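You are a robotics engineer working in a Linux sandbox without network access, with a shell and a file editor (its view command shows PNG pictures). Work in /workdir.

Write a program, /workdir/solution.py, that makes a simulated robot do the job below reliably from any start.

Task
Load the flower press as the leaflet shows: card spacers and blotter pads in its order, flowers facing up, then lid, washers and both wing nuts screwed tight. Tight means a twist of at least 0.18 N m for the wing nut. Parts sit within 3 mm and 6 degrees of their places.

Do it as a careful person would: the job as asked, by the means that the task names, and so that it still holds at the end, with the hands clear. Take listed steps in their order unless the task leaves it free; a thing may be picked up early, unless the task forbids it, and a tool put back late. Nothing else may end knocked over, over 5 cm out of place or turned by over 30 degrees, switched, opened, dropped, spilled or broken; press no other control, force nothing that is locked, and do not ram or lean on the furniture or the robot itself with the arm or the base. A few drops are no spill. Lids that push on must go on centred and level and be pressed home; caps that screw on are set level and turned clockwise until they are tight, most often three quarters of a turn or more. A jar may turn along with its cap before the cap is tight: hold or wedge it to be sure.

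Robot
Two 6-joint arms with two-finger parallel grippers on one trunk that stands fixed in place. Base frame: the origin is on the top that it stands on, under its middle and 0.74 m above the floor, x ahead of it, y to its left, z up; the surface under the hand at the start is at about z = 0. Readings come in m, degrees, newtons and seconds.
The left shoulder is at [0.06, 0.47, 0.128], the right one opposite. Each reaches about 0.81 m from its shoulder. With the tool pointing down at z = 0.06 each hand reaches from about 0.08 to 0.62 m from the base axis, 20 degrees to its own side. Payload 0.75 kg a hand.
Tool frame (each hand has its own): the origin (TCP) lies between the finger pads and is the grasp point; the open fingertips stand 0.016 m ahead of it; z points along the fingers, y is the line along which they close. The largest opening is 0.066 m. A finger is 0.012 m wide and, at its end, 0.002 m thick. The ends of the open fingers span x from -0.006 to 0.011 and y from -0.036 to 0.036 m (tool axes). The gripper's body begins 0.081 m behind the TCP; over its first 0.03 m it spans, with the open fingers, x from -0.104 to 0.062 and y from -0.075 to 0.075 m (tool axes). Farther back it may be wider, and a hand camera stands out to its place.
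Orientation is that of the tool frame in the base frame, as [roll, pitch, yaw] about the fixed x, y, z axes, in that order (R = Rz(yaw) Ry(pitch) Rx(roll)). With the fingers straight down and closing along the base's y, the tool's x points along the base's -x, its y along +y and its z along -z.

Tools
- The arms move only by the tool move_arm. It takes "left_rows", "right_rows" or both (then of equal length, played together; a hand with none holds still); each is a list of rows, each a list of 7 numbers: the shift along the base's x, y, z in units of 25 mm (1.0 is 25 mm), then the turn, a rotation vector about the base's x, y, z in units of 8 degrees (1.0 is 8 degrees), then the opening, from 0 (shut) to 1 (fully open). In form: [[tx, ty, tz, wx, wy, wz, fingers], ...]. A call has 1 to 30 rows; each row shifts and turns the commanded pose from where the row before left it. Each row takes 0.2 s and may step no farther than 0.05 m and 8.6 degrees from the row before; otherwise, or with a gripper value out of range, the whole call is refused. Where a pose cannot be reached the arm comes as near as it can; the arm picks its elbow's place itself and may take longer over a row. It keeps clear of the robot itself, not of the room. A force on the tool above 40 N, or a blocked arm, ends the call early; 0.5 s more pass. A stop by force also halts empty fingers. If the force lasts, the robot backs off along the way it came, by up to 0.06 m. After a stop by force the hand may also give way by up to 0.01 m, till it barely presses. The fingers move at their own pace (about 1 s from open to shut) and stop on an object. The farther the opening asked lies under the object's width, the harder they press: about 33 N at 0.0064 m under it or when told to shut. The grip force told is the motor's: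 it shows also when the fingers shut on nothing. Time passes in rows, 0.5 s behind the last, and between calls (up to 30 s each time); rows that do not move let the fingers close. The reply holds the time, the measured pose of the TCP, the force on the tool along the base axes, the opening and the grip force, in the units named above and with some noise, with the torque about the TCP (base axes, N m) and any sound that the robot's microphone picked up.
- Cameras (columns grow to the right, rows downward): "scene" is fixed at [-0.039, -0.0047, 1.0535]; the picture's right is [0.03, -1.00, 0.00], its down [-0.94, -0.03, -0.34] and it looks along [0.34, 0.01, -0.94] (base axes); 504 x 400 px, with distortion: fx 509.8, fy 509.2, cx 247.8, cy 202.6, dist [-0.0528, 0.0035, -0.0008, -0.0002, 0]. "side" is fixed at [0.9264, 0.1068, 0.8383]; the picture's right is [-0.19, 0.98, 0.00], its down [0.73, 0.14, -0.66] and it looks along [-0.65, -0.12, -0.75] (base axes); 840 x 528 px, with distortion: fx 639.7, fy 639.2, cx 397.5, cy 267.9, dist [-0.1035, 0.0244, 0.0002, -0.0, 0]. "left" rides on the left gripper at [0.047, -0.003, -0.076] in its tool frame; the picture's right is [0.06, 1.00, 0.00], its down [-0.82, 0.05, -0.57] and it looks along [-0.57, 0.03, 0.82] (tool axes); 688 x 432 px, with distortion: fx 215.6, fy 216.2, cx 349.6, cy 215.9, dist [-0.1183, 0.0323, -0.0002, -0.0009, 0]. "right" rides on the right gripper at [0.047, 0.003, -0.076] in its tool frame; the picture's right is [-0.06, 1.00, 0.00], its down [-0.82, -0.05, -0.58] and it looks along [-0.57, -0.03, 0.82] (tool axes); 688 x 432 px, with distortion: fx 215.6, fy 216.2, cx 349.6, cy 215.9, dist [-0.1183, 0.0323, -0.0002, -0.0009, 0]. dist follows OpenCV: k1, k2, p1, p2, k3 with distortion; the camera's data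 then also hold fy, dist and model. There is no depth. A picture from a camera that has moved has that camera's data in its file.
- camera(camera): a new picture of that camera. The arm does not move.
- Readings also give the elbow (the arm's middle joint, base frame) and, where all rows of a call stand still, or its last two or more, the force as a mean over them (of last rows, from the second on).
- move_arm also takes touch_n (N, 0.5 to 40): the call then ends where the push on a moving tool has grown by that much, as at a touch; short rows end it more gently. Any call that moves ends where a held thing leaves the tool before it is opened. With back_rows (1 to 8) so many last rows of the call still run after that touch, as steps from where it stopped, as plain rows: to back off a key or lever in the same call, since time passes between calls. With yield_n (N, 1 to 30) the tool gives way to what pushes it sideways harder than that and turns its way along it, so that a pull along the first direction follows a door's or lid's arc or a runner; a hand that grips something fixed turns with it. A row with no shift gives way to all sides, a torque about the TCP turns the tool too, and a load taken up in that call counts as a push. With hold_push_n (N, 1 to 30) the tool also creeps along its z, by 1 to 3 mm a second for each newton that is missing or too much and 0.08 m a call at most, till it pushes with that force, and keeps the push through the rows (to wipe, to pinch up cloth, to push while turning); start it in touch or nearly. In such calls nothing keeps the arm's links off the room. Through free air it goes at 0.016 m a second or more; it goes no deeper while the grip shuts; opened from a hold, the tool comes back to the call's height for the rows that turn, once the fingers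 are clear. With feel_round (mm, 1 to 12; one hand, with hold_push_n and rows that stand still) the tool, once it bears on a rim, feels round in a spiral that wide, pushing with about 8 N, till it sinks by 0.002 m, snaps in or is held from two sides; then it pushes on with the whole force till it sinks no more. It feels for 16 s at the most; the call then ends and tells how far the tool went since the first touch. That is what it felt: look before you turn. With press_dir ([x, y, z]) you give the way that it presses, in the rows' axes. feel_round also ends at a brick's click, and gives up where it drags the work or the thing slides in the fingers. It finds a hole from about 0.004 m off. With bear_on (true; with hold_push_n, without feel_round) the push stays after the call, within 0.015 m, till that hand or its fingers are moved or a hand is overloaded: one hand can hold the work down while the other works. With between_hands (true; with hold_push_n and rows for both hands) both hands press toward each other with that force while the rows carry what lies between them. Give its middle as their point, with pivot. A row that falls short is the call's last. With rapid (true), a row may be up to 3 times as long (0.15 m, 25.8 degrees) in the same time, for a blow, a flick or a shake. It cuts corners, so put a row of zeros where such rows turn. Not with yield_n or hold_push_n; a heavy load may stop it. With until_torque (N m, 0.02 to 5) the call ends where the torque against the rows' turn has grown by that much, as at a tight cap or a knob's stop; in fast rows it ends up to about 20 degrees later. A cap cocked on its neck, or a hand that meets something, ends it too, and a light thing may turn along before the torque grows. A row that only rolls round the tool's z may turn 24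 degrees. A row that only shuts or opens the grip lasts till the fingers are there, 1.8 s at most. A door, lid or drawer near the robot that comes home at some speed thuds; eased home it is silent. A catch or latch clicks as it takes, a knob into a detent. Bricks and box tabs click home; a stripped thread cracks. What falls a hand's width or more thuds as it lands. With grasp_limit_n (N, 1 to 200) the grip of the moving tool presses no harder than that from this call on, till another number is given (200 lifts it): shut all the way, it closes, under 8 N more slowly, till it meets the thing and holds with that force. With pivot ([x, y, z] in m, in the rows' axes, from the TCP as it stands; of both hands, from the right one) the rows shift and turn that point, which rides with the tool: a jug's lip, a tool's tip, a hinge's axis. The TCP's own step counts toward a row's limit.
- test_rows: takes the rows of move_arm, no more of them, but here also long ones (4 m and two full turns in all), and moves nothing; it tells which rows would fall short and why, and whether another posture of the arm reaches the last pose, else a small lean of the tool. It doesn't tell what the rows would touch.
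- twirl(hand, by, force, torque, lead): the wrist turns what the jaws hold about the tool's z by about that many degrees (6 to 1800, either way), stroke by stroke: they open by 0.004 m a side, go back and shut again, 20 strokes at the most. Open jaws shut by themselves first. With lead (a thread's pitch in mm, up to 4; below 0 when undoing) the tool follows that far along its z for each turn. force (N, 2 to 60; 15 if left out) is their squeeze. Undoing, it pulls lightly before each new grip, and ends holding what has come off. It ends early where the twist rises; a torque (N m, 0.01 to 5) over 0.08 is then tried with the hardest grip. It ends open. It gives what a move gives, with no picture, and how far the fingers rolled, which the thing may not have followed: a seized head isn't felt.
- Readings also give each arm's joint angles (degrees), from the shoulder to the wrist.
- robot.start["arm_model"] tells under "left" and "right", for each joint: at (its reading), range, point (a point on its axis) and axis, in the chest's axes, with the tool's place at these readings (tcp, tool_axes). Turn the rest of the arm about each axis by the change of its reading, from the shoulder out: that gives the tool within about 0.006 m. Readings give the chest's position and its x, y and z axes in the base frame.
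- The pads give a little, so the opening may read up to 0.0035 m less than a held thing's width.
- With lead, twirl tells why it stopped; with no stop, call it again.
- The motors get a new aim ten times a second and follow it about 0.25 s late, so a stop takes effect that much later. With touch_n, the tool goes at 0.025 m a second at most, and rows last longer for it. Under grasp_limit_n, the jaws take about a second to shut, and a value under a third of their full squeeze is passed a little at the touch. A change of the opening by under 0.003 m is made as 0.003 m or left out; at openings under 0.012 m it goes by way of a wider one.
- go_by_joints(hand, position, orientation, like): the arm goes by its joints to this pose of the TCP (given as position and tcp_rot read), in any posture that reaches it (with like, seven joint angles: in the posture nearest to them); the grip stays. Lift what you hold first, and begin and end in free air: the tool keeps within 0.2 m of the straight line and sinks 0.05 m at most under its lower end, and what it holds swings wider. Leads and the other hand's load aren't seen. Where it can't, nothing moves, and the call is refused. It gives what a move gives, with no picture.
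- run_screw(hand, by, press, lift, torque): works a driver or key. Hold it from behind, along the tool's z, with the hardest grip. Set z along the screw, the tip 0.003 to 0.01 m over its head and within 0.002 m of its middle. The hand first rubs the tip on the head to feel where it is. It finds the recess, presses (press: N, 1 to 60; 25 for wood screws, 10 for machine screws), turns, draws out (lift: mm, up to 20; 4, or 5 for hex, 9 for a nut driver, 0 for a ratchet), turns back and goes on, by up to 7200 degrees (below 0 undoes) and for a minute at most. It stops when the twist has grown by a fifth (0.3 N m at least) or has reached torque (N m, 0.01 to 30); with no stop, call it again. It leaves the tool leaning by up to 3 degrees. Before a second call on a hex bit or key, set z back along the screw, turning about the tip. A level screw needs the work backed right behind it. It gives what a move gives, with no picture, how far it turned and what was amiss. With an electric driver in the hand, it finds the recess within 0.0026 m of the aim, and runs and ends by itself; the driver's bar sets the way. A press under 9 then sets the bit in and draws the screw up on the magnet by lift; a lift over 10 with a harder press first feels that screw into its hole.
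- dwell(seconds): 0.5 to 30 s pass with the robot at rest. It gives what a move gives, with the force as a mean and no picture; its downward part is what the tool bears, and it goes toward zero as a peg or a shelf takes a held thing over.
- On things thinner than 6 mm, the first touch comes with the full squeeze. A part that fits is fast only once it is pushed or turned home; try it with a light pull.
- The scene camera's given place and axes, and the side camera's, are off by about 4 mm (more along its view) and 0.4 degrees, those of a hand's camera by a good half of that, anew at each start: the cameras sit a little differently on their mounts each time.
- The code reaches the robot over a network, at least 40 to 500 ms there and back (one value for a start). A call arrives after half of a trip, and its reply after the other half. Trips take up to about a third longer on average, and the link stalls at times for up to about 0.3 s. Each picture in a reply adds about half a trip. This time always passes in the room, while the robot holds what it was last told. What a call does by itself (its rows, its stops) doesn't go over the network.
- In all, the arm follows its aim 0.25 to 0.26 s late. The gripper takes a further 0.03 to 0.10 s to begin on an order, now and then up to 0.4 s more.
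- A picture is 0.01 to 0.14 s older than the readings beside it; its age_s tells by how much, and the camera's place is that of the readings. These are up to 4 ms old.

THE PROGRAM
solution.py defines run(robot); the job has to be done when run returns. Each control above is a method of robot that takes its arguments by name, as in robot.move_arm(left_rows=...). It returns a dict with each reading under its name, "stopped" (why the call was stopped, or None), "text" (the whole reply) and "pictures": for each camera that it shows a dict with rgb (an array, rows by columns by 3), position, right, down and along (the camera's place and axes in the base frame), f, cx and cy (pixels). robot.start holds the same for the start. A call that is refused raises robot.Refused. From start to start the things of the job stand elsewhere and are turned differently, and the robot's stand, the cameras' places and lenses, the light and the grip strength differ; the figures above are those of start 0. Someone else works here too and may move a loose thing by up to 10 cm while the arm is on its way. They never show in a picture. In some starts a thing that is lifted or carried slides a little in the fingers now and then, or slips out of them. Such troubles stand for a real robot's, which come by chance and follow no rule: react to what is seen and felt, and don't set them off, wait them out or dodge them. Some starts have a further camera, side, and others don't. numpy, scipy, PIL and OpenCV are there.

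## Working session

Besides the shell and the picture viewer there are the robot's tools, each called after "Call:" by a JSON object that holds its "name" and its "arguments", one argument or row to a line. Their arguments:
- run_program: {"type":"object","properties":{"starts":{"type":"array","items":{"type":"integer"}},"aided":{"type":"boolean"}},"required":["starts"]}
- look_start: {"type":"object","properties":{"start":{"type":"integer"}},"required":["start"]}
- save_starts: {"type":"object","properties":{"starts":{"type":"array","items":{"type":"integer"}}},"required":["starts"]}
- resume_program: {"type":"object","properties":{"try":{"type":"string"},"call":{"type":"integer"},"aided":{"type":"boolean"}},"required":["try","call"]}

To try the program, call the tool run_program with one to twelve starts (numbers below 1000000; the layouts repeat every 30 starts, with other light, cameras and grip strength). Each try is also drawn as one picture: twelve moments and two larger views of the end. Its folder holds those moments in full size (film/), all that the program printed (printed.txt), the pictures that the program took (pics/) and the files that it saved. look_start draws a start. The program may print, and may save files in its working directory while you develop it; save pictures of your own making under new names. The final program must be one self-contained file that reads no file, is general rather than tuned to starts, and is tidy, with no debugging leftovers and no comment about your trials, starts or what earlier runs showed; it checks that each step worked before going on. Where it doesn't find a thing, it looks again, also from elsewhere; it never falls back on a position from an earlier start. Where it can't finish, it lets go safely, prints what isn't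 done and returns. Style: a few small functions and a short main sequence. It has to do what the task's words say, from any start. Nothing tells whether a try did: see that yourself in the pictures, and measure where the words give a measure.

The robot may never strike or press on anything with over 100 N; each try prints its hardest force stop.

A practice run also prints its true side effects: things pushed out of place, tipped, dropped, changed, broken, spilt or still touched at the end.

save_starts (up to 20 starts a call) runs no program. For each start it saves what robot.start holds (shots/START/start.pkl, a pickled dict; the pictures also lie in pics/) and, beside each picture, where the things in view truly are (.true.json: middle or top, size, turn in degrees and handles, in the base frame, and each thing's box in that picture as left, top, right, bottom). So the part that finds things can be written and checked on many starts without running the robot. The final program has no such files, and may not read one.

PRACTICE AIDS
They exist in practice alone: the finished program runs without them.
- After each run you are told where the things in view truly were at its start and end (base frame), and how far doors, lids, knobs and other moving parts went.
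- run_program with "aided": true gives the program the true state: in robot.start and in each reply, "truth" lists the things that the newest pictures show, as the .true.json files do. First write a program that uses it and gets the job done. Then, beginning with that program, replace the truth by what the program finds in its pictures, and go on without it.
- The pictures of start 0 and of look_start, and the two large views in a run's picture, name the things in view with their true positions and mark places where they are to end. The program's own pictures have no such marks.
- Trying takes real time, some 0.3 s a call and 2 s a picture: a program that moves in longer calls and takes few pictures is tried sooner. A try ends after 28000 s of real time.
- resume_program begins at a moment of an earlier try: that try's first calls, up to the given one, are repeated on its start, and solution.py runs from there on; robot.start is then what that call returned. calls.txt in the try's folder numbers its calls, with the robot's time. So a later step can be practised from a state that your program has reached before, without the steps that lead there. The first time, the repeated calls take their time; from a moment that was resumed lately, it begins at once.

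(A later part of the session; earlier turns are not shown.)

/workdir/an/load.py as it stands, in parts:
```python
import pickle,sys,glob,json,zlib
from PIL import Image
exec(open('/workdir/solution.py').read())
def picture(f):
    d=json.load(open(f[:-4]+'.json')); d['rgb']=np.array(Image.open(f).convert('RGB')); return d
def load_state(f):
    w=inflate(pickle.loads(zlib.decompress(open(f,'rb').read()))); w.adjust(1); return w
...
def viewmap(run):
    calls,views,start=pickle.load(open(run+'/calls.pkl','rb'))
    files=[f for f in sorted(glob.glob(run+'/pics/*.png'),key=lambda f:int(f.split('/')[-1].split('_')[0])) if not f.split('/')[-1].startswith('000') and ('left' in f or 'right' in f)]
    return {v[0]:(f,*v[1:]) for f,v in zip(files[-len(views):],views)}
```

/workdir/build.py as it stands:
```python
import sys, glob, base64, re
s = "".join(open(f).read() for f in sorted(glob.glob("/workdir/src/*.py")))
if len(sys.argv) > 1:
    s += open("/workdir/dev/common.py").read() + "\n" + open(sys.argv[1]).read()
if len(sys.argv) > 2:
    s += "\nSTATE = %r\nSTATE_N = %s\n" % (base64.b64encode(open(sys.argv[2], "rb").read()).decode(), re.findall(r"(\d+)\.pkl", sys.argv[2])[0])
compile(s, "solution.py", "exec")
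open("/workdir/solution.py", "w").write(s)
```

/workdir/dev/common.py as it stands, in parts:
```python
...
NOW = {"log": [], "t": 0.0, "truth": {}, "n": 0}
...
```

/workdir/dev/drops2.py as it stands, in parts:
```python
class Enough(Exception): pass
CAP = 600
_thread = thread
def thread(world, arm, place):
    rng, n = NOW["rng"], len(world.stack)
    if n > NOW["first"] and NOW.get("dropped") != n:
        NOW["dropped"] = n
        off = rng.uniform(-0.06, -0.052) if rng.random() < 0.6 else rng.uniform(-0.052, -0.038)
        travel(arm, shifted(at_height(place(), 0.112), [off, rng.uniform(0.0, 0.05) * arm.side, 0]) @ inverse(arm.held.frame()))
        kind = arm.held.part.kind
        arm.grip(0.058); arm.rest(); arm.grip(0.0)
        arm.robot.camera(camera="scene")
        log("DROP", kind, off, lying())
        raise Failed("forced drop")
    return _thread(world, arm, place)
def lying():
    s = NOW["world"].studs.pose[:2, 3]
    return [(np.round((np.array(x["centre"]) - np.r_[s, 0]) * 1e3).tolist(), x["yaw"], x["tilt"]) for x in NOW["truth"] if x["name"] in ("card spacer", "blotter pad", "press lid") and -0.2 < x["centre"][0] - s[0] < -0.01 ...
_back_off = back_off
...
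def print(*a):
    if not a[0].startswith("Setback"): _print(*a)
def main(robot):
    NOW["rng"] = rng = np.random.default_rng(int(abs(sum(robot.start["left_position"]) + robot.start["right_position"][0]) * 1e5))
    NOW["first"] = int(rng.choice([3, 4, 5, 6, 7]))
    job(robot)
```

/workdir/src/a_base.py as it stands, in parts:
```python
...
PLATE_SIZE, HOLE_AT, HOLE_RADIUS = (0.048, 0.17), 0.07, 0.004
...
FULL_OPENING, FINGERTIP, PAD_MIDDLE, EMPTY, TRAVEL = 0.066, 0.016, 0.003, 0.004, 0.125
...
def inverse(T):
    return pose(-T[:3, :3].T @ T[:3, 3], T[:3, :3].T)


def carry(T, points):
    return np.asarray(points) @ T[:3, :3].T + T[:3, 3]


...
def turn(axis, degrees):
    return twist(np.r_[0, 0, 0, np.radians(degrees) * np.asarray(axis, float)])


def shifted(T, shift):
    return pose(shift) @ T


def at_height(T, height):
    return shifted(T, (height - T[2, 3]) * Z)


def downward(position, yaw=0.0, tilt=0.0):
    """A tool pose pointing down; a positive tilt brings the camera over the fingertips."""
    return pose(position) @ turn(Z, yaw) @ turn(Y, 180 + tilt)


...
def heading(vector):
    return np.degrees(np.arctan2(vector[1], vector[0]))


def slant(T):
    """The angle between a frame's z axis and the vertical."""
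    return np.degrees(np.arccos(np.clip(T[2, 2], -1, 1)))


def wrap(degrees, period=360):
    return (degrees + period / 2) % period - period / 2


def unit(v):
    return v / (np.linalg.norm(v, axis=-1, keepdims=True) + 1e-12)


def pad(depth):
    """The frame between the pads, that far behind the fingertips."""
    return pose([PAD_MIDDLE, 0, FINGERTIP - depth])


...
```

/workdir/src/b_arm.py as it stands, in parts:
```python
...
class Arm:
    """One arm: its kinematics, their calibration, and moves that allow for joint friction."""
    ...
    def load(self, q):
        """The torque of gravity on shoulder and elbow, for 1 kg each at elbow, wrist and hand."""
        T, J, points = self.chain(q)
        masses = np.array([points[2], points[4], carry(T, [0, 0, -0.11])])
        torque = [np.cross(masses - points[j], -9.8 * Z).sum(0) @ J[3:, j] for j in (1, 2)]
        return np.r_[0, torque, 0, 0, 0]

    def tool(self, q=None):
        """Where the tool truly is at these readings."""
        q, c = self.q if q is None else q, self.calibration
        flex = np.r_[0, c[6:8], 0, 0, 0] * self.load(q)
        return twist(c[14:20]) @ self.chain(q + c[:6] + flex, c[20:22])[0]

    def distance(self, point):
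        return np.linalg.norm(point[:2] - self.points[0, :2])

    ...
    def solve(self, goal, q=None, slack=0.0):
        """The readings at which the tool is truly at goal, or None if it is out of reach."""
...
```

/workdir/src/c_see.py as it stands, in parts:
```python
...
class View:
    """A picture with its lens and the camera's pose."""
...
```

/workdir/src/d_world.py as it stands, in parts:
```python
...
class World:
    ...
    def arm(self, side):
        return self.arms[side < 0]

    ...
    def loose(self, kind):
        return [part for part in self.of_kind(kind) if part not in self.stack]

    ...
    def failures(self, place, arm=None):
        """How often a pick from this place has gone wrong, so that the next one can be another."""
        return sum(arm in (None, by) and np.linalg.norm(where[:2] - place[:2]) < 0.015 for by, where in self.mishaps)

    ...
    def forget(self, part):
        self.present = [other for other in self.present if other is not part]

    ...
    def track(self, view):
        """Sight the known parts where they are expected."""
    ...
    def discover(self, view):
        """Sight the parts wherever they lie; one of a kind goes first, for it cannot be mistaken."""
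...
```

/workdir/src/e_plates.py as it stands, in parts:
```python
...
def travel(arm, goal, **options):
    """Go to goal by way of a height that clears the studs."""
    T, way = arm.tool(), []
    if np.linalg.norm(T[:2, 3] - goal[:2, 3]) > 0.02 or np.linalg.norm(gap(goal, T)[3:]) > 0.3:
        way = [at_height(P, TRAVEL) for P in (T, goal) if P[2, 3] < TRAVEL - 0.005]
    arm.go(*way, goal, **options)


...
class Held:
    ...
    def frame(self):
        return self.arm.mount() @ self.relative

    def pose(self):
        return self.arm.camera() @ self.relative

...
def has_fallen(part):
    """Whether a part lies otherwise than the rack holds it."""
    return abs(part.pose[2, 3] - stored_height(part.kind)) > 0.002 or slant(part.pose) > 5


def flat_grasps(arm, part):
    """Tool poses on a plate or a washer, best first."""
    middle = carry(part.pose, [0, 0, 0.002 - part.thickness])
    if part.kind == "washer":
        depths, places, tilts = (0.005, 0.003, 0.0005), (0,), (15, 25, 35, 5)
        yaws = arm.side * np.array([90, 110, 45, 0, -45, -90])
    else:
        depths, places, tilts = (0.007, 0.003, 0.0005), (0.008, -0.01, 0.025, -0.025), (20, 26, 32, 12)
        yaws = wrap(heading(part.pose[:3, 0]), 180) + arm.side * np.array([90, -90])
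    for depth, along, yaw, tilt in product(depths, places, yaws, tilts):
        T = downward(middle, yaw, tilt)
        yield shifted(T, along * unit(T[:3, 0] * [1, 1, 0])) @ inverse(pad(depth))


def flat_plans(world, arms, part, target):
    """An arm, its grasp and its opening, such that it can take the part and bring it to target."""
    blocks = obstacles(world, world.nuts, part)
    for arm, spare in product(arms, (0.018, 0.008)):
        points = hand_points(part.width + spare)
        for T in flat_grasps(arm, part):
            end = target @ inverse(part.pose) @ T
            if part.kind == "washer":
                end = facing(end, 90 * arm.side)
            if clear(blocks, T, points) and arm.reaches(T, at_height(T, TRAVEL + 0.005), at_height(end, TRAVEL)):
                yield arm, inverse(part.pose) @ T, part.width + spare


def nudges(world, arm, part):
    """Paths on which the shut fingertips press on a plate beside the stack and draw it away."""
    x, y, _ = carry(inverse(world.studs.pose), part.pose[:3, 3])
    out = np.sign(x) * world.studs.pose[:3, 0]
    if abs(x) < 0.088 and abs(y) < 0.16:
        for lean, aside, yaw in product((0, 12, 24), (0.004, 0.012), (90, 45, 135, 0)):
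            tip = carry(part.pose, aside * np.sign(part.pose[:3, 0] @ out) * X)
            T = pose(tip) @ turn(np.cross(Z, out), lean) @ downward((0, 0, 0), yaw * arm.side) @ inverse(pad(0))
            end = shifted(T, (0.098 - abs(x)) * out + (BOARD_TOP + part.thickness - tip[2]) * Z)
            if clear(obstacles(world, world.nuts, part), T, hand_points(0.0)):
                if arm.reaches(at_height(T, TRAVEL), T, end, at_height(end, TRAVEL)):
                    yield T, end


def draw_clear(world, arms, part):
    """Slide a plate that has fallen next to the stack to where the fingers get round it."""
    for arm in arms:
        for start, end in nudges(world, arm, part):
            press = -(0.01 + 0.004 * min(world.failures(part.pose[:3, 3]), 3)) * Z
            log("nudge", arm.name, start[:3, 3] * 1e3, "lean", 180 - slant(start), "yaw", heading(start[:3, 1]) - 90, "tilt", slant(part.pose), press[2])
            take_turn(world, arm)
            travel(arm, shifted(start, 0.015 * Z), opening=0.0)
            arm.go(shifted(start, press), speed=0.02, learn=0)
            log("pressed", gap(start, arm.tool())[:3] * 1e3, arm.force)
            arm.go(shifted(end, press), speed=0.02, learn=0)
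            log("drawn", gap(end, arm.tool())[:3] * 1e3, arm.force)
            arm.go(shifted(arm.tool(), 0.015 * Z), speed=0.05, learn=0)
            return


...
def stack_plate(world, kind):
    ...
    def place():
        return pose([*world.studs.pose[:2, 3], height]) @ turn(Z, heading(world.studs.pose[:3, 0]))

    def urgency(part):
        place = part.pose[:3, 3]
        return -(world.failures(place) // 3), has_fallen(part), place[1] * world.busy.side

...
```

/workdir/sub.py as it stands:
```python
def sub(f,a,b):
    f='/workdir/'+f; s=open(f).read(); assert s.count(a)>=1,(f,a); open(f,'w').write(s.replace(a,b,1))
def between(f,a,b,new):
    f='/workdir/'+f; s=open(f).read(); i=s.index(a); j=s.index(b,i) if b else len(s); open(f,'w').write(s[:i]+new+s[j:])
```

```bash
cd /workdir; cat src/b_arm.py
```

```text
# ---------------------------------------------------------------- arms

class Arm:
    """One arm: its kinematics, their calibration, and moves that allow for joint friction."""

    MOVING = [0, 1, 3, 4, 5, 6]
    # Joint zeros, flex under gravity, camera mount, foot of the arm, link lengths.
    SIGMA = np.r_[[0.045] * 6, [0.001] * 2, [0.003] * 3, [0.004] * 3, [0.0015] * 3, [0.004] * 3,
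                  [0.0006] * 2]

    def __init__(self, robot, name):
        start = robot.start
        model = start["arm_model"][name]
        chest = pose(start["chest position"], np.array(start["chest axes"]).T)
        self.robot, self.name, self.side = robot, name, 1 if name == "left" else -1
        self.zero = np.radians(model["at"])[self.MOVING]
        self.points = carry(chest, np.array(model["point"])[self.MOVING])
        self.axes = unit(np.array(model["axis"])[self.MOVING]) @ chest[:3, :3].T
        self.home = chest @ pose(model["tcp"], Rotation.from_matrix(np.array(model["tool_axes"]).T).as_matrix())
        self.nominal_mount = inverse(self.home) @ camera_pose(start["pictures"][name])
        self.calibration = np.zeros(len(self.SIGMA))
        self.bias, self.lead = np.zeros(6), np.zeros(6)
        self.opening, self.held, self.grey = FULL_OPENING, None, None
        self.note(start)
        self.command = self.chain(self.q)[0]

    def chain(self, q, stretch=(0, 0)):
        """The tool's pose, its Jacobian and the joints' places at these angles."""
        T, axes, points = np.eye(4), [], []
        for j, (axis, point, angle) in enumerate(zip(self.axes, self.points, q - self.zero)):
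            if j in (2, 4):
                T = T @ pose(unit(point - self.points[j // 2]) * stretch[j // 4])
            axes.append(T[:3, :3] @ axis)
            points.append(T[:3, :3] @ point + T[:3, 3])
            R = cv2.Rodrigues(axis * angle)[0]
            T = T @ pose(point - R @ point, R)
        T, axes, points = T @ self.home, np.array(axes), np.array(points)
        return T, np.vstack([np.cross(axes, T[:3, 3] - points).T, axes.T]), points

    def load(self, q):
        """The torque of gravity on shoulder and elbow, for 1 kg each at elbow, wrist and hand."""
        T, J, points = self.chain(q)
        masses = np.array([points[2], points[4], carry(T, [0, 0, -0.11])])
        torque = [np.cross(masses - points[j], -9.8 * Z).sum(0) @ J[3:, j] for j in (1, 2)]
        return np.r_[0, torque, 0, 0, 0]

    def tool(self, q=None):
        """Where the tool truly is at these readings."""
        q, c = self.q if q is None else q, self.calibration
        flex = np.r_[0, c[6:8], 0, 0, 0] * self.load(q)
        return twist(c[14:20]) @ self.chain(q + c[:6] + flex, c[20:22])[0]

    def distance(self, point):
        return np.linalg.norm(point[:2] - self.points[0, :2])

    def wrist(self):
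        """How far the hand is rolled clockwise, in degrees."""
        return np.degrees(self.q[5]) * np.sign(self.axes[5] @ self.home[:3, 2])

    def mount(self):
        return self.nominal_mount @ twist(self.calibration[8:14])

    def camera(self, q=None):
        return self.tool(q) @ self.mount()

    def camera_slopes(self, q):
        """The twist of the camera, in the base frame, for a change of each calibration value."""
        _, J, points = self.chain(q + self.calibration[:6])
        joints = np.vstack([np.cross(points, J[3:].T).T, J[3:]])
        links = np.vstack([unit(points[[2, 4]] - points[[1, 2]]).T, np.zeros((3, 2))])
        return np.hstack([joints, (joints * self.load(q))[:, 1:3], adjoint(self.camera(q)), np.eye(6), links])

    def solve(self, goal, q=None, slack=0.0):
        """The readings at which the tool is truly at goal, or None if it is out of reach."""
        if q is None:
            wrist = carry(goal, [0, 0, -0.2]) - self.points[0]
            q = np.radians([heading(wrist) * self.axes[0, 2], 10, 90, 0, 80, 0])
            for _ in range(12):
                T, J, _ = self.chain(q)
                error = np.r_[goal[:3, 3] - T[:3, 3], 0.3 * np.cross(T[:3, 2], goal[:3, 2])]
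                J = np.vstack([J[:3], 0.3 * (J[3:] - np.outer(T[:3, 2], T[:3, 2] @ J[3:]))])
                q = q + np.clip(np.linalg.solve(J.T @ J + 1e-3 * np.eye(6), J.T @ error), -0.4, 0.4)
            if q[4] < 0:
                q[3:5] = q[3] + np.pi, -q[4]
            T, J, _ = self.chain(q)
            q[3], q[5] = wrap(q[3], 2 * np.pi), gap(goal, T)[3:] @ J[3:, 5]
        for _ in range(25):
            error = gap(goal, self.tool(q))
            if np.abs(error).max() < 2e-5:
                return q if np.all((JOINT_ROOM[:, 0] - slack < q) & (q < JOINT_ROOM[:, 1] + slack)) else None
            J = self.chain(q)[1]
            q = q + np.clip(np.linalg.solve(J.T @ J + 1e-6 * np.eye(6), J.T @ error), -0.3, 0.3)
        return None

    def note(self, reply):
        """Take over the readings of a reply."""
        name = self.name
        q = np.radians(reply[name + "_joint angles"])[self.MOVING]
        read = pose(reply[name + "_position"],
                    Rotation.from_euler("xyz", reply[name + "_tcp_rot"], degrees=True).as_matrix())
        T, J, _ = self.chain(q)
        weight = 1 / np.r_[[1e-4] * 3, [8e-4] * 3] ** 2
        self.q = q + np.linalg.solve(J.T @ (J * weight[:, None]) + np.eye(6) / 8e-4 ** 2,
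                                     J.T @ (weight * gap(read, T)))
        self.width, self.torque = reply[name + "_width"], np.array(reply[name + "_torque"])

    def rows(self, commands):
        """The rows of move_arm that lead through these commanded poses."""
        rows = []
        for last, T in zip([self.command, *commands], commands):
            step = gap(T, last)
            only_roll = np.linalg.norm(step[3:]) - abs(step[3:] @ last[:3, 2]) < 1e-9
            count = int(max(np.linalg.norm(step[:3]) / 0.048,
                            np.degrees(np.linalg.norm(step[3:])) / (23 if only_roll else 8.4))) + 1
            row = np.r_[step[:3] / 0.025, np.degrees(step[3:]) / 8] / count
            rows += [row.tolist() + [float(np.clip(self.opening / FULL_OPENING, 0, 1))]] * count
        return rows

    def send(self, commands, **options):
        """Play commanded poses; whether a nut that the fingers push round ended the move."""
        rows = self.rows(commands)
        for first in range(0, len(rows), 30):
            reply = self.robot.move_arm(**{self.name + "_rows": rows[first:first + 30]}, **options)
            self.note(reply)
            if "out of reach" in reply["text"]:
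                self.resync()
                raise Failed(f"the {self.name} arm has no room to move there")
            if reply["stopped"]:
                self.command = self.chain(self.q + SAG * self.load(self.q) + self.bias)[0]
                if "torque grew" in reply["stopped"] or ("left the tool" in reply["stopped"] and not self.held):
                    return True
                raise Failed(reply["stopped"].split(";")[0])
        self.command = commands[-1]
        return False

    def reaches(self, *goals):
        """Whether the tool can go through goals; where the elbow is folded, the robot is asked."""
        stops = [self.solve(T) for T in goals]
        if any(q is None for q in stops):
            return False
        if max(q[2] for q in stops) < np.radians(145):
            return True
        stops = [self.q] + [q + np.radians([0, 0, 1.5, 0, 0, 0]) for q in stops]
        path = [self.chain(q)[0] for a, b in zip(stops, stops[1:]) for q in np.linspace(a, b, 30 // len(goals))[1:]]
        steps = [gap(T, last) for last, T in zip([self.command, *path], path)]
        rows = [np.r_[step[:3] / 0.025, np.degrees(step[3:]) / 8, 0.7].tolist() for step in steps]
        return "short" not in self.robot.test_rows(**{self.name + "_rows": rows})["text"]

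    def follow(self, path, rest=1, learn=0.0):
        """Lead the joints along path, each ahead of its aim by its friction."""
        commands, last = [], self.q
        for i, q in enumerate(path):
            ahead = path[min(i + 1, len(path) - 1)]
            self.lead = np.clip(self.lead + (ahead - last) / np.radians(0.07), -1, 1)
            aim = q + SAG * self.load(q) + self.bias + FRICTION * self.lead
            commands.append(self.chain(aim)[0])
            last = q
        self.send(commands + commands[-1:] * rest)
        self.bias = self.bias + learn * np.clip(path[-1] - self.q, -0.03, 0.03)

    def route(self, goals, speed):
        """Joint angles, one set a row, on straight lines through goals, easing in at the last."""
        path, q, T = [], self.q, self.tool()
        for goal in goals:
            near = np.linalg.norm(gap(goal, T)[3:]) < 0.5
            end = self.solve(goal, q, JOINT_SLACK) if near else None
            end = self.solve(goal) if end is None else end
            if end is None:
                raise Failed(f"the {self.name} hand cannot reach {goal[:3, 3].round(3)}")
            shift = goal[:3, 3] - T[:3, 3]
            rows = max(np.linalg.norm(shift) / (0.2 * speed), np.abs(end - q).max() / np.radians(7.5))
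            parts = np.linspace(0, 1, int(rows) + 2)[1:]
            if goal is goals[-1] and rows > 1:
                parts = np.sin(np.linspace(0, np.pi / 2, int(1.35 * rows) + 2)[1:])
            for part in parts:
                between = q + part * (end - q)
                straight = self.solve(pose(T[:3, 3] + part * shift, self.tool(between)[:3, :3]), between, JOINT_SLACK)
                path.append(between if straight is None else straight)
            q, T = end, goal
        return path

    def go(self, *goals, speed=0.17, opening=None, learn=0.7):
        """Move the tool through goals."""
        if opening is not None:
            self.opening = opening
        self.follow(self.route(goals, speed), learn=learn)

    def settle(self, goal, frame=np.eye(4), within=(0.0007, 0.001, 1.0), tries=6):
        """Correct until frame, which rides on the tool, is at goal: sideways, in height, in degrees."""
        for attempt in range(tries + 1):
            error = gap(goal, self.tool() @ frame)
            sizes = np.linalg.norm(error[:2]), abs(error[2]), np.degrees(np.linalg.norm(error[3:]))
            if np.all(np.array(sizes) < within):
                return True
            if attempt < tries:
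                self.go(goal @ inverse(frame), speed=0.04, learn=0.6)
        return False

    def peck(self, goal, rise=0.007, touching=False):
        """Come down on goal from above, the same way each time, and learn from the error."""
        top, end = self.solve(shifted(goal, rise * Z), self.q), self.solve(goal, self.q)
        if top is None or end is None:
            raise Failed(f"the {self.name} hand cannot reach {goal[:3, 3].round(3)}")
        aside = np.radians([0.5, 0, 0, 0.7, 0, 0.7])
        path = [top + k * aside for k in (0, 0, 1, 0.5, 0.15, 0)]
        self.follow(path + [top + k * (end - top) for k in (0.25, 0.5, 0.7, 0.87, 1)], rest=0)
        error = gap(goal, self.tool()) * ([1, 1, 0, 0, 0, 0] if touching else 1)
        self.bias = self.bias + 0.65 * np.linalg.solve(self.chain(self.q)[1], error)

    def roll(self, degrees, step, opening, shift=np.zeros(3), **options):
        """Set the fingers, then turn the hand about its own axis, clockwise if positive."""
        self.opening, start = opening, shifted(self.command, shift)
        angles = np.linspace(0, degrees, int(abs(degrees) / step) + 2)
        return self.send([start @ turn(Z, angle) for angle in (*angles, degrees)], **options)

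    def rest(self):
        """Wait till the arm stands still."""
        for _ in range(4):
            before = self.q
            self.note(self.robot.dwell(seconds=0.5))
            if np.abs(self.q - before).max() < np.radians(0.25):
                return

    def grip(self, opening):
        """Open or shut the fingers where the hand stands."""
        self.opening = opening
        self.send([self.command] * 2)
        if opening == 0:
            self.rest()

    def resync(self):
        """In free air, make the commanded pose a known one."""
        T = self.chain(self.q + SAG * self.load(self.q))[0]
        angles = Rotation.from_matrix(T[:3, :3]).as_euler("xyz", degrees=True)
        like = np.insert(np.degrees(self.q), 2, 0.0)
        self.note(self.robot.go_by_joints(hand=self.name, position=T[:3, 3].tolist(),
                                          orientation=angles.tolist(), like=like.tolist()))
        self.command, self.bias = T, np.zeros(6)
```

```bash
cd /workdir; cat > an/fallen.py <<'EOF'
exec(open('/workdir/an/load.py').read())
run='runs/037_start506'
calls,views,start=pickle.load(open(run+'/calls.pkl','rb'))
for n in (64,67,70,73,76,84,93,101,110,118):
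    t=calls[n-1][2].get('truth')
    if t: print(n,calls[n-1][0],[(x['centre'],x['yaw'],x['tilt']) for x in t if x['name']=='card spacer' and abs(x['centre'][1]+.12)<.06])
w=load_state(run+'/state_stack_platecard_46.pkl'); m=viewmap(run)
w.forget(min(w.loose('card'),key=lambda p:np.linalg.norm(p.pose[:2,3]-[.493,-.348])))
for n in (64,67,70,73):
    f,name,q,P,b=m[n]; a=[a for a in w.arms if a.name==name][0]; a.q=q
    v=View(picture(f),a); w.shots.append((a,q,[]))
    if n<70: w.discover(v)
    w.track(v)
    for p in w.loose('card'):
        if abs(p.pose[1,3]+.12)<.06: print(n,p in v.seen, p.pose[:3,3]*1e3, p.pose[:3,2], slant(p.pose), (v.seen[p].misfit,(v.pose@v.seen[p].relative)[:3,3]*1e3,(v.pose@v.seen[p].relative)[:3,2]) if p in v.seen else '')
EOF
python3 an/fallen.py
```

```text
Traceback (most recent call last):
  File "/workdir/an/fallen.py", line 6, in <module>
    if t: print(n,calls[n-1][0],[(x['centre'],x['yaw'],x['tilt']) for x in t if x['name']=='card spacer' and abs(x['centre'][1]+.12)<.06])
          ~~~~~^^^^^^^^^^^^^^^^^^^^^^^^^^^^^^^^^^^^^^^^^^^^^^^^^^^^^^^^^^^^^^^^^^^^^^^^^^^^^^^^^^^^^^^^^^^^^^^^^^^^^^^^^^^^^^^^^^^^^^^^^^^
  File "<string>", line 2224, in print
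AttributeError: 'int' object has no attribute 'startswith'
```

```bash
cd /workdir; sed -i 's/^import pickle,sys,glob,json,zlib/import pickle,sys,glob,json,zlib,builtins/; s/^def picture(f):/print=builtins.print\ndef picture(f):/' an/load.py; python3 an/fallen.py
```

```text
64 camera [([0.364, -0.13, 0.024], -96.0, 25)]
67 camera [([0.364, -0.13, 0.024], -96.0, 25)]
70 camera [([0.364, -0.13, 0.024], -96.0, 25)]
73 camera [([0.364, -0.13, 0.024], -96.0, 25)]
76 dwell [([0.37, -0.128, 0.026], -87.0, 31)]
84 camera [([0.367, -0.128, 0.023], -88.0, 20)]
93 dwell [([0.372, -0.125, 0.027], -84.0, 35)]
101 camera [([0.369, -0.125, 0.023], -85.0, 17)]
110 dwell [([0.372, -0.122, 0.025], -82.0, 29)]
118 camera [([0.369, -0.123, 0.024], -83.0, 16)]
67 True [ 363.36 -131.3    24.25] [ 0.43 -0.07  0.9 ] 25.801775163545937 (np.float64(1.1704462107977596), array([ 363.47, -131.24,   24.35]), array([ 0.45, -0.07,  0.89]))
70 True [ 363.7  -131.43   26.02] [ 0.43 -0.06  0.9 ] 25.75964612084507 (np.float64(1.6087384360245816), array([ 363.83, -132.05,   26.21]), array([ 0.43, -0.06,  0.9 ]))
73 True [ 363.81 -131.5    26.18] [ 0.43 -0.05  0.9 ] 25.661231813898738 (np.float64(1.1855830334449577), array([ 364.1 , -132.01,   26.21]), array([ 0.43, -0.05,  0.9 ]))
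```

```bash
cd /workdir; cp -r src src_bak_ctx10; cat > /tmp/e.py <<'EOF'
import sys; sys.path.insert(0,'/workdir')
from sub import *
between('src/e_plates.py','def flat_grasps','def flat_plans','''def lies_on_stack(world, part):
    """Whether a loose plate covers some of the stack."""
    outline = carry(inverse(world.studs.pose) @ part.pose, part.points)
    return np.any(np.all(np.abs(outline[:, :2]) < np.array(PLATE_SIZE) / 2, axis=1))


def flat_grasps(arm, part):
    """Tool poses on a plate or a washer, best first; they lean with it."""
    middle = pose(carry(part.pose, [0, 0, 0.002 - part.thickness]))
    if part.kind == "washer":
        depths, places, tilts = (0.005, 0.003, 0.0005), (0,), (15, 25, 35, 5)
        yaws = arm.side * np.array([90, 110, 45, 0, -45, -90])
    else:
        middle = middle @ turn(unit(np.cross(Z, part.pose[:3, 2])), slant(part.pose))
        depths, places, tilts = (0.007, 0.003, 0.0005), (0.008, -0.01, 0.025, -0.025), (20, 26, 32, 12)
        yaws = wrap(heading(part.pose[:3, 1]) - 90, 180) + arm.side * np.array([90, -90])
    for depth, along, yaw, tilt in product(depths, places, yaws, tilts):
        T = downward((0, 0, 0), yaw, tilt)
        yield middle @ shifted(T, along * unit(T[:3, 0] * [1, 1, 0])) @ inverse(pad(depth))


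''')
sub('src/e_plates.py','''        return -(world.failures(place) // 3), has_fallen(part), place[1] * world.busy.side''','''        return lies_on_stack(world, part), -(world.failures(place) // 3), has_fallen(part), place[1] * world.busy.side''')
EOF
python3 /tmp/e.py; python3 build.py dev/drops2.py; cat >> an/fallen.py <<'EOF'
Arm.reaches=lambda self,*g: all(self.solve(T) is not None for T in g)
p=[p for p in w.loose('card') if abs(p.pose[1,3]+.12)<.06][0]
arms=sorted(w.arms,key=lambda a:a.distance(p.pose[:3,3]))
print(lies_on_stack(w,p))
for a,g,o in islice(flat_plans(w,arms,p,at_height(w.studs.pose,.03)),8):
    T=p.pose@g
    print(a.name,o,(g@pad(0))[:3,3]*1e3,'lean',180-slant(T),heading(T[:3,1])-90, carry(T@pad(0),[[0,-o/2,0],[0,o/2,0]]).ravel()*1e3)
EOF
python3 an/fallen.py | tail -9
```

```text
84 camera [([0.367, -0.128, 0.023], -88.0, 20)]
93 dwell [([0.372, -0.125, 0.027], -84.0, 35)]
101 camera [([0.369, -0.125, 0.023], -85.0, 17)]
110 dwell [([0.372, -0.122, 0.025], -82.0, 29)]
118 camera [([0.369, -0.123, 0.024], -83.0, 16)]
67 True [ 363.36 -131.3    24.25] [ 0.43 -0.07  0.9 ] 25.801775163545937 (np.float64(1.1704462107977596), array([ 363.47, -131.24,   24.35]), array([ 0.45, -0.07,  0.89]))
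70 True [ 363.7  -131.43   26.02] [ 0.43 -0.06  0.9 ] 25.75964612084507 (np.float64(1.6087384360245816), array([ 363.83, -132.05,   26.21]), array([ 0.43, -0.06,  0.9 ]))
73 True [ 363.81 -131.5    26.18] [ 0.43 -0.05  0.9 ] 25.661231813898738 (np.float64(1.1855830334449577), array([ 364.1 , -132.01,   26.21]), array([ 0.43, -0.05,  0.9 ]))
True
```

```bash
cd /workdir; cat > /tmp/e.py <<'EOF'
import sys; sys.path.insert(0,'/workdir')
from sub import *
between('src/e_plates.py','def flat_grasps','def flat_plans','''def grasp_planes(plate):
    """Frames in which the fingers may close on a plate; a tilted one's are partly levelled about its low edge."""
    middle = plate.pose @ pose((0.002 - plate.thickness) * Z)
    roll = np.degrees(np.arcsin(middle[2, 0]))
    edge = pose(-np.sign(roll) * plate.width / 2 * X)
    shares = (0.3, 0.6, 0.1) if abs(roll) > 4 else (0,)
    return [middle @ edge @ turn(Y, share * roll) @ inverse(edge) for share in shares]


def flat_grasps(arm, part):
    """Tool poses on a plate or a washer, best first."""
    if part.kind == "washer":
        depths, places, tilts = (0.005, 0.003, 0.0005), (0,), (15, 25, 35, 5)
        planes, yaws = [pose(carry(part.pose, [0, 0, -0.002]))], (90, 110, 45, 0, -45, -90)
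    else:
        depths, places, tilts = (0.007, 0.003, 0.0005, -0.001), (0.008, -0.01, 0.025, -0.025), (20, 26, 32, 12)
        planes, yaws = grasp_planes(part), (90, -90)
    for depth, along, plane, yaw, tilt in product(depths, places, planes, yaws, tilts):
        T = downward((0, 0, 0), yaw * arm.side, tilt)
        yield plane @ shifted(T, along * unit(T[:3, 0] * [1, 1, 0])) @ inverse(pad(depth))


''')
EOF
python3 /tmp/e.py; python3 build.py dev/drops2.py; python3 an/fallen.py | tail -9; grep -n "flat_grasps\|flat_plans\|Part(" src/*.py
```

```text
True
right 0.066 [  0.61 -25.34  -7.47] lean 22.595195230747436 -96.72357021652468 [ 325.91 -152.52   24.96  390.41 -160.12   13.2 ]
right 0.066 [  0.6  -25.21  -7.43] lean 15.9227968133265 -96.72357021652468 [ 325.93 -152.38   25.    390.43 -159.99   13.24]
right 0.056 [  0.99 -25.1   -8.84] lean 15.562307899657526 83.27642978347532 [ 385.3  -159.27   12.69  330.57 -152.82   22.67]
right 0.056 [  0.99 -24.9   -8.84] lean 15.9227968133265 -96.72357021652468 [ 330.6  -152.61   22.67  385.32 -159.07   12.69]
right 0.056 [  0.6  -24.79  -7.43] lean 15.562307899657526 83.27642978347532 [ 385.59 -159.     14.13  330.87 -152.55   24.11]
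right 0.056 [  0.09 -25.34  -4.28] lean 26.813381540977275 -96.68991227013751 [ 332.61 -153.34   30.81  385.52 -159.54   13.54]
right 0.056 [  0.1  -25.44  -4.32] lean 31.440742400299087 -96.68991227013751 [ 332.58 -153.43   30.77  385.49 -159.64   13.5 ]
right 0.056 [  0.09 -25.21  -4.25] lean 21.625678007666124 -96.68991227013751 [ 332.63 -153.2    30.85  385.54 -159.41   13.58]
src/d_world.py:14:        seen = Sighting(view, Part(kind, T, stored_height(kind)), inverse(view.pose) @ T, spread, (8, 5, 3, 2, 2))
src/d_world.py:76:        self.studs = self.add(Part("studs", at_height(anchor.pose, STUD_TOP), STUD_TOP, anchor))
src/d_world.py:83:                self.stack[i] = self.add(Part(part.kind, part.pose, part.height, anchor))
src/e_plates.py:82:        self.arm, self.part, self.origin = arm, Part(part.kind, None), arm.tool()
src/e_plates.py:136:def flat_grasps(arm, part):
src/e_plates.py:149:def flat_plans(world, arms, part, target):
src/e_plates.py:154:        for T in flat_grasps(arm, part):
src/e_plates.py:195:    plans = list(islice(flat_plans(world, arms, part, target), world.failures(part.pose[:3, 3]) + 1))
src/e_plates.py:275:        part = world.add(Part(kind, place(), height, world.studs))
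src/g_washers.py:81:        part = world.add(Part("washer", place(), height))
```

```bash
cd /workdir; cat > /tmp/e.py <<'EOF'
import sys; sys.path.insert(0,'/workdir')
from sub import *
sub('src/e_plates.py','for lean, aside, yaw in product((0, 12, 24), (0.004, 0.012), (90, 45, 135, 0)):','for aside, lean, yaw in product((-0.006, 0.004, 0.012), (0, 12, 24), (90, 45, 135, 0)):')
sub('src/e_plates.py','(0.098 - abs(x)) * out','(0.108 - abs(x)) * out')
sub('src/e_plates.py','press = -(0.01 + 0.004 * min(world.failures(part.pose[:3, 3]), 3)) * Z','press = -(0.01 + 0.004 * (world.failures(part.pose[:3, 3]) % 2)) * Z')
s=open('/workdir/dev/drops2.py').read()
a=s.index('        off = rng.uniform'); b=s.index('        kind = arm.held')
s=s[:a]+'''        end = shifted(at_height(place(), 0.109), [-0.055, 0.02 * arm.side, 0]) @ inverse(arm.held.frame())
        u = rng.uniform(0.35, 0.9) if rng.random() < 0.8 else 1.0
        off = u
        if u < 1: end[:3, 3] = np.r_[arm.tool()[:2, 3] + u * (end[:2, 3] - arm.tool()[:2, 3]), TRAVEL]
        travel(arm, end)
'''+s[b:]
s=s.replace('''if x["name"] in ("card spacer", "blotter pad", "press lid") and -0.2 < x["centre"][0] - s[0] < -0.01 and abs(x["centre"][1] - s[1]) < 0.2]''','''if x["name"] in ("card spacer", "blotter pad", "press lid") and np.linalg.norm(np.array(x["centre"][:2]) - s) > 0.016 and min(np.linalg.norm(np.array(x["centre"]) - o["centre"]) for o in NOW["all"]) > 0.004]''')
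s=s.replace('rng.choice([3, 4, 5, 6, 7])','rng.choice([0, 0, 1, 2, 3, 4, 5])').replace('CAP = 600','CAP = 640')
open('/workdir/dev/drops3.py','w').write(s)
EOF
python3 /tmp/e.py; python3 build.py dev/drops3.py; timeout 300 python3 an/nudge.py | head -6
```

```text
036_start401 0.042 -58:-N0/90 -50:-N0/90 -45:-N0/90 -37:-N12/90 -31:-N0/90 -70:-N0/90 -80:GN0/90 -86:GN0/90 -92:G- -100:G-
036_start401 0.061 -58:-N0/90 -50:-N12/90 -45:-N12/90 -37:-N0/0 -31:-- -70:-N0/90 -80:-N0/90 -86:GN0/90 -92:G- -100:G-
036_start404 0.042 -58:-N0/90 -50:-N0/90 -45:-N0/90 -37:-N0/90 -31:-N0/90 -70:-N0/90 -80:GN0/90 -86:GN0/90 -92:G- -100:G-
036_start404 0.061 -58:-N0/90 -50:-N0/90 -45:-N0/90 -37:-N0/0 -31:-- -70:-N0/90 -80:-N0/90 -86:GN0/90 -92:G- -100:G-
036_start407 0.042 -58:-N0/-45 -50:-N0/0 -45:-- -37:-- -31:-- -70:-N0/-45 -80:-N0/-45 -86:-N0/-45 -92:-- -100:--
036_start407 0.061 -58:-N0/0 -50:-- -45:-- -37:-- -31:-- -70:-N0/-45 -80:-N0/-45 -86:-N0/-45 -92:-- -100:--
```

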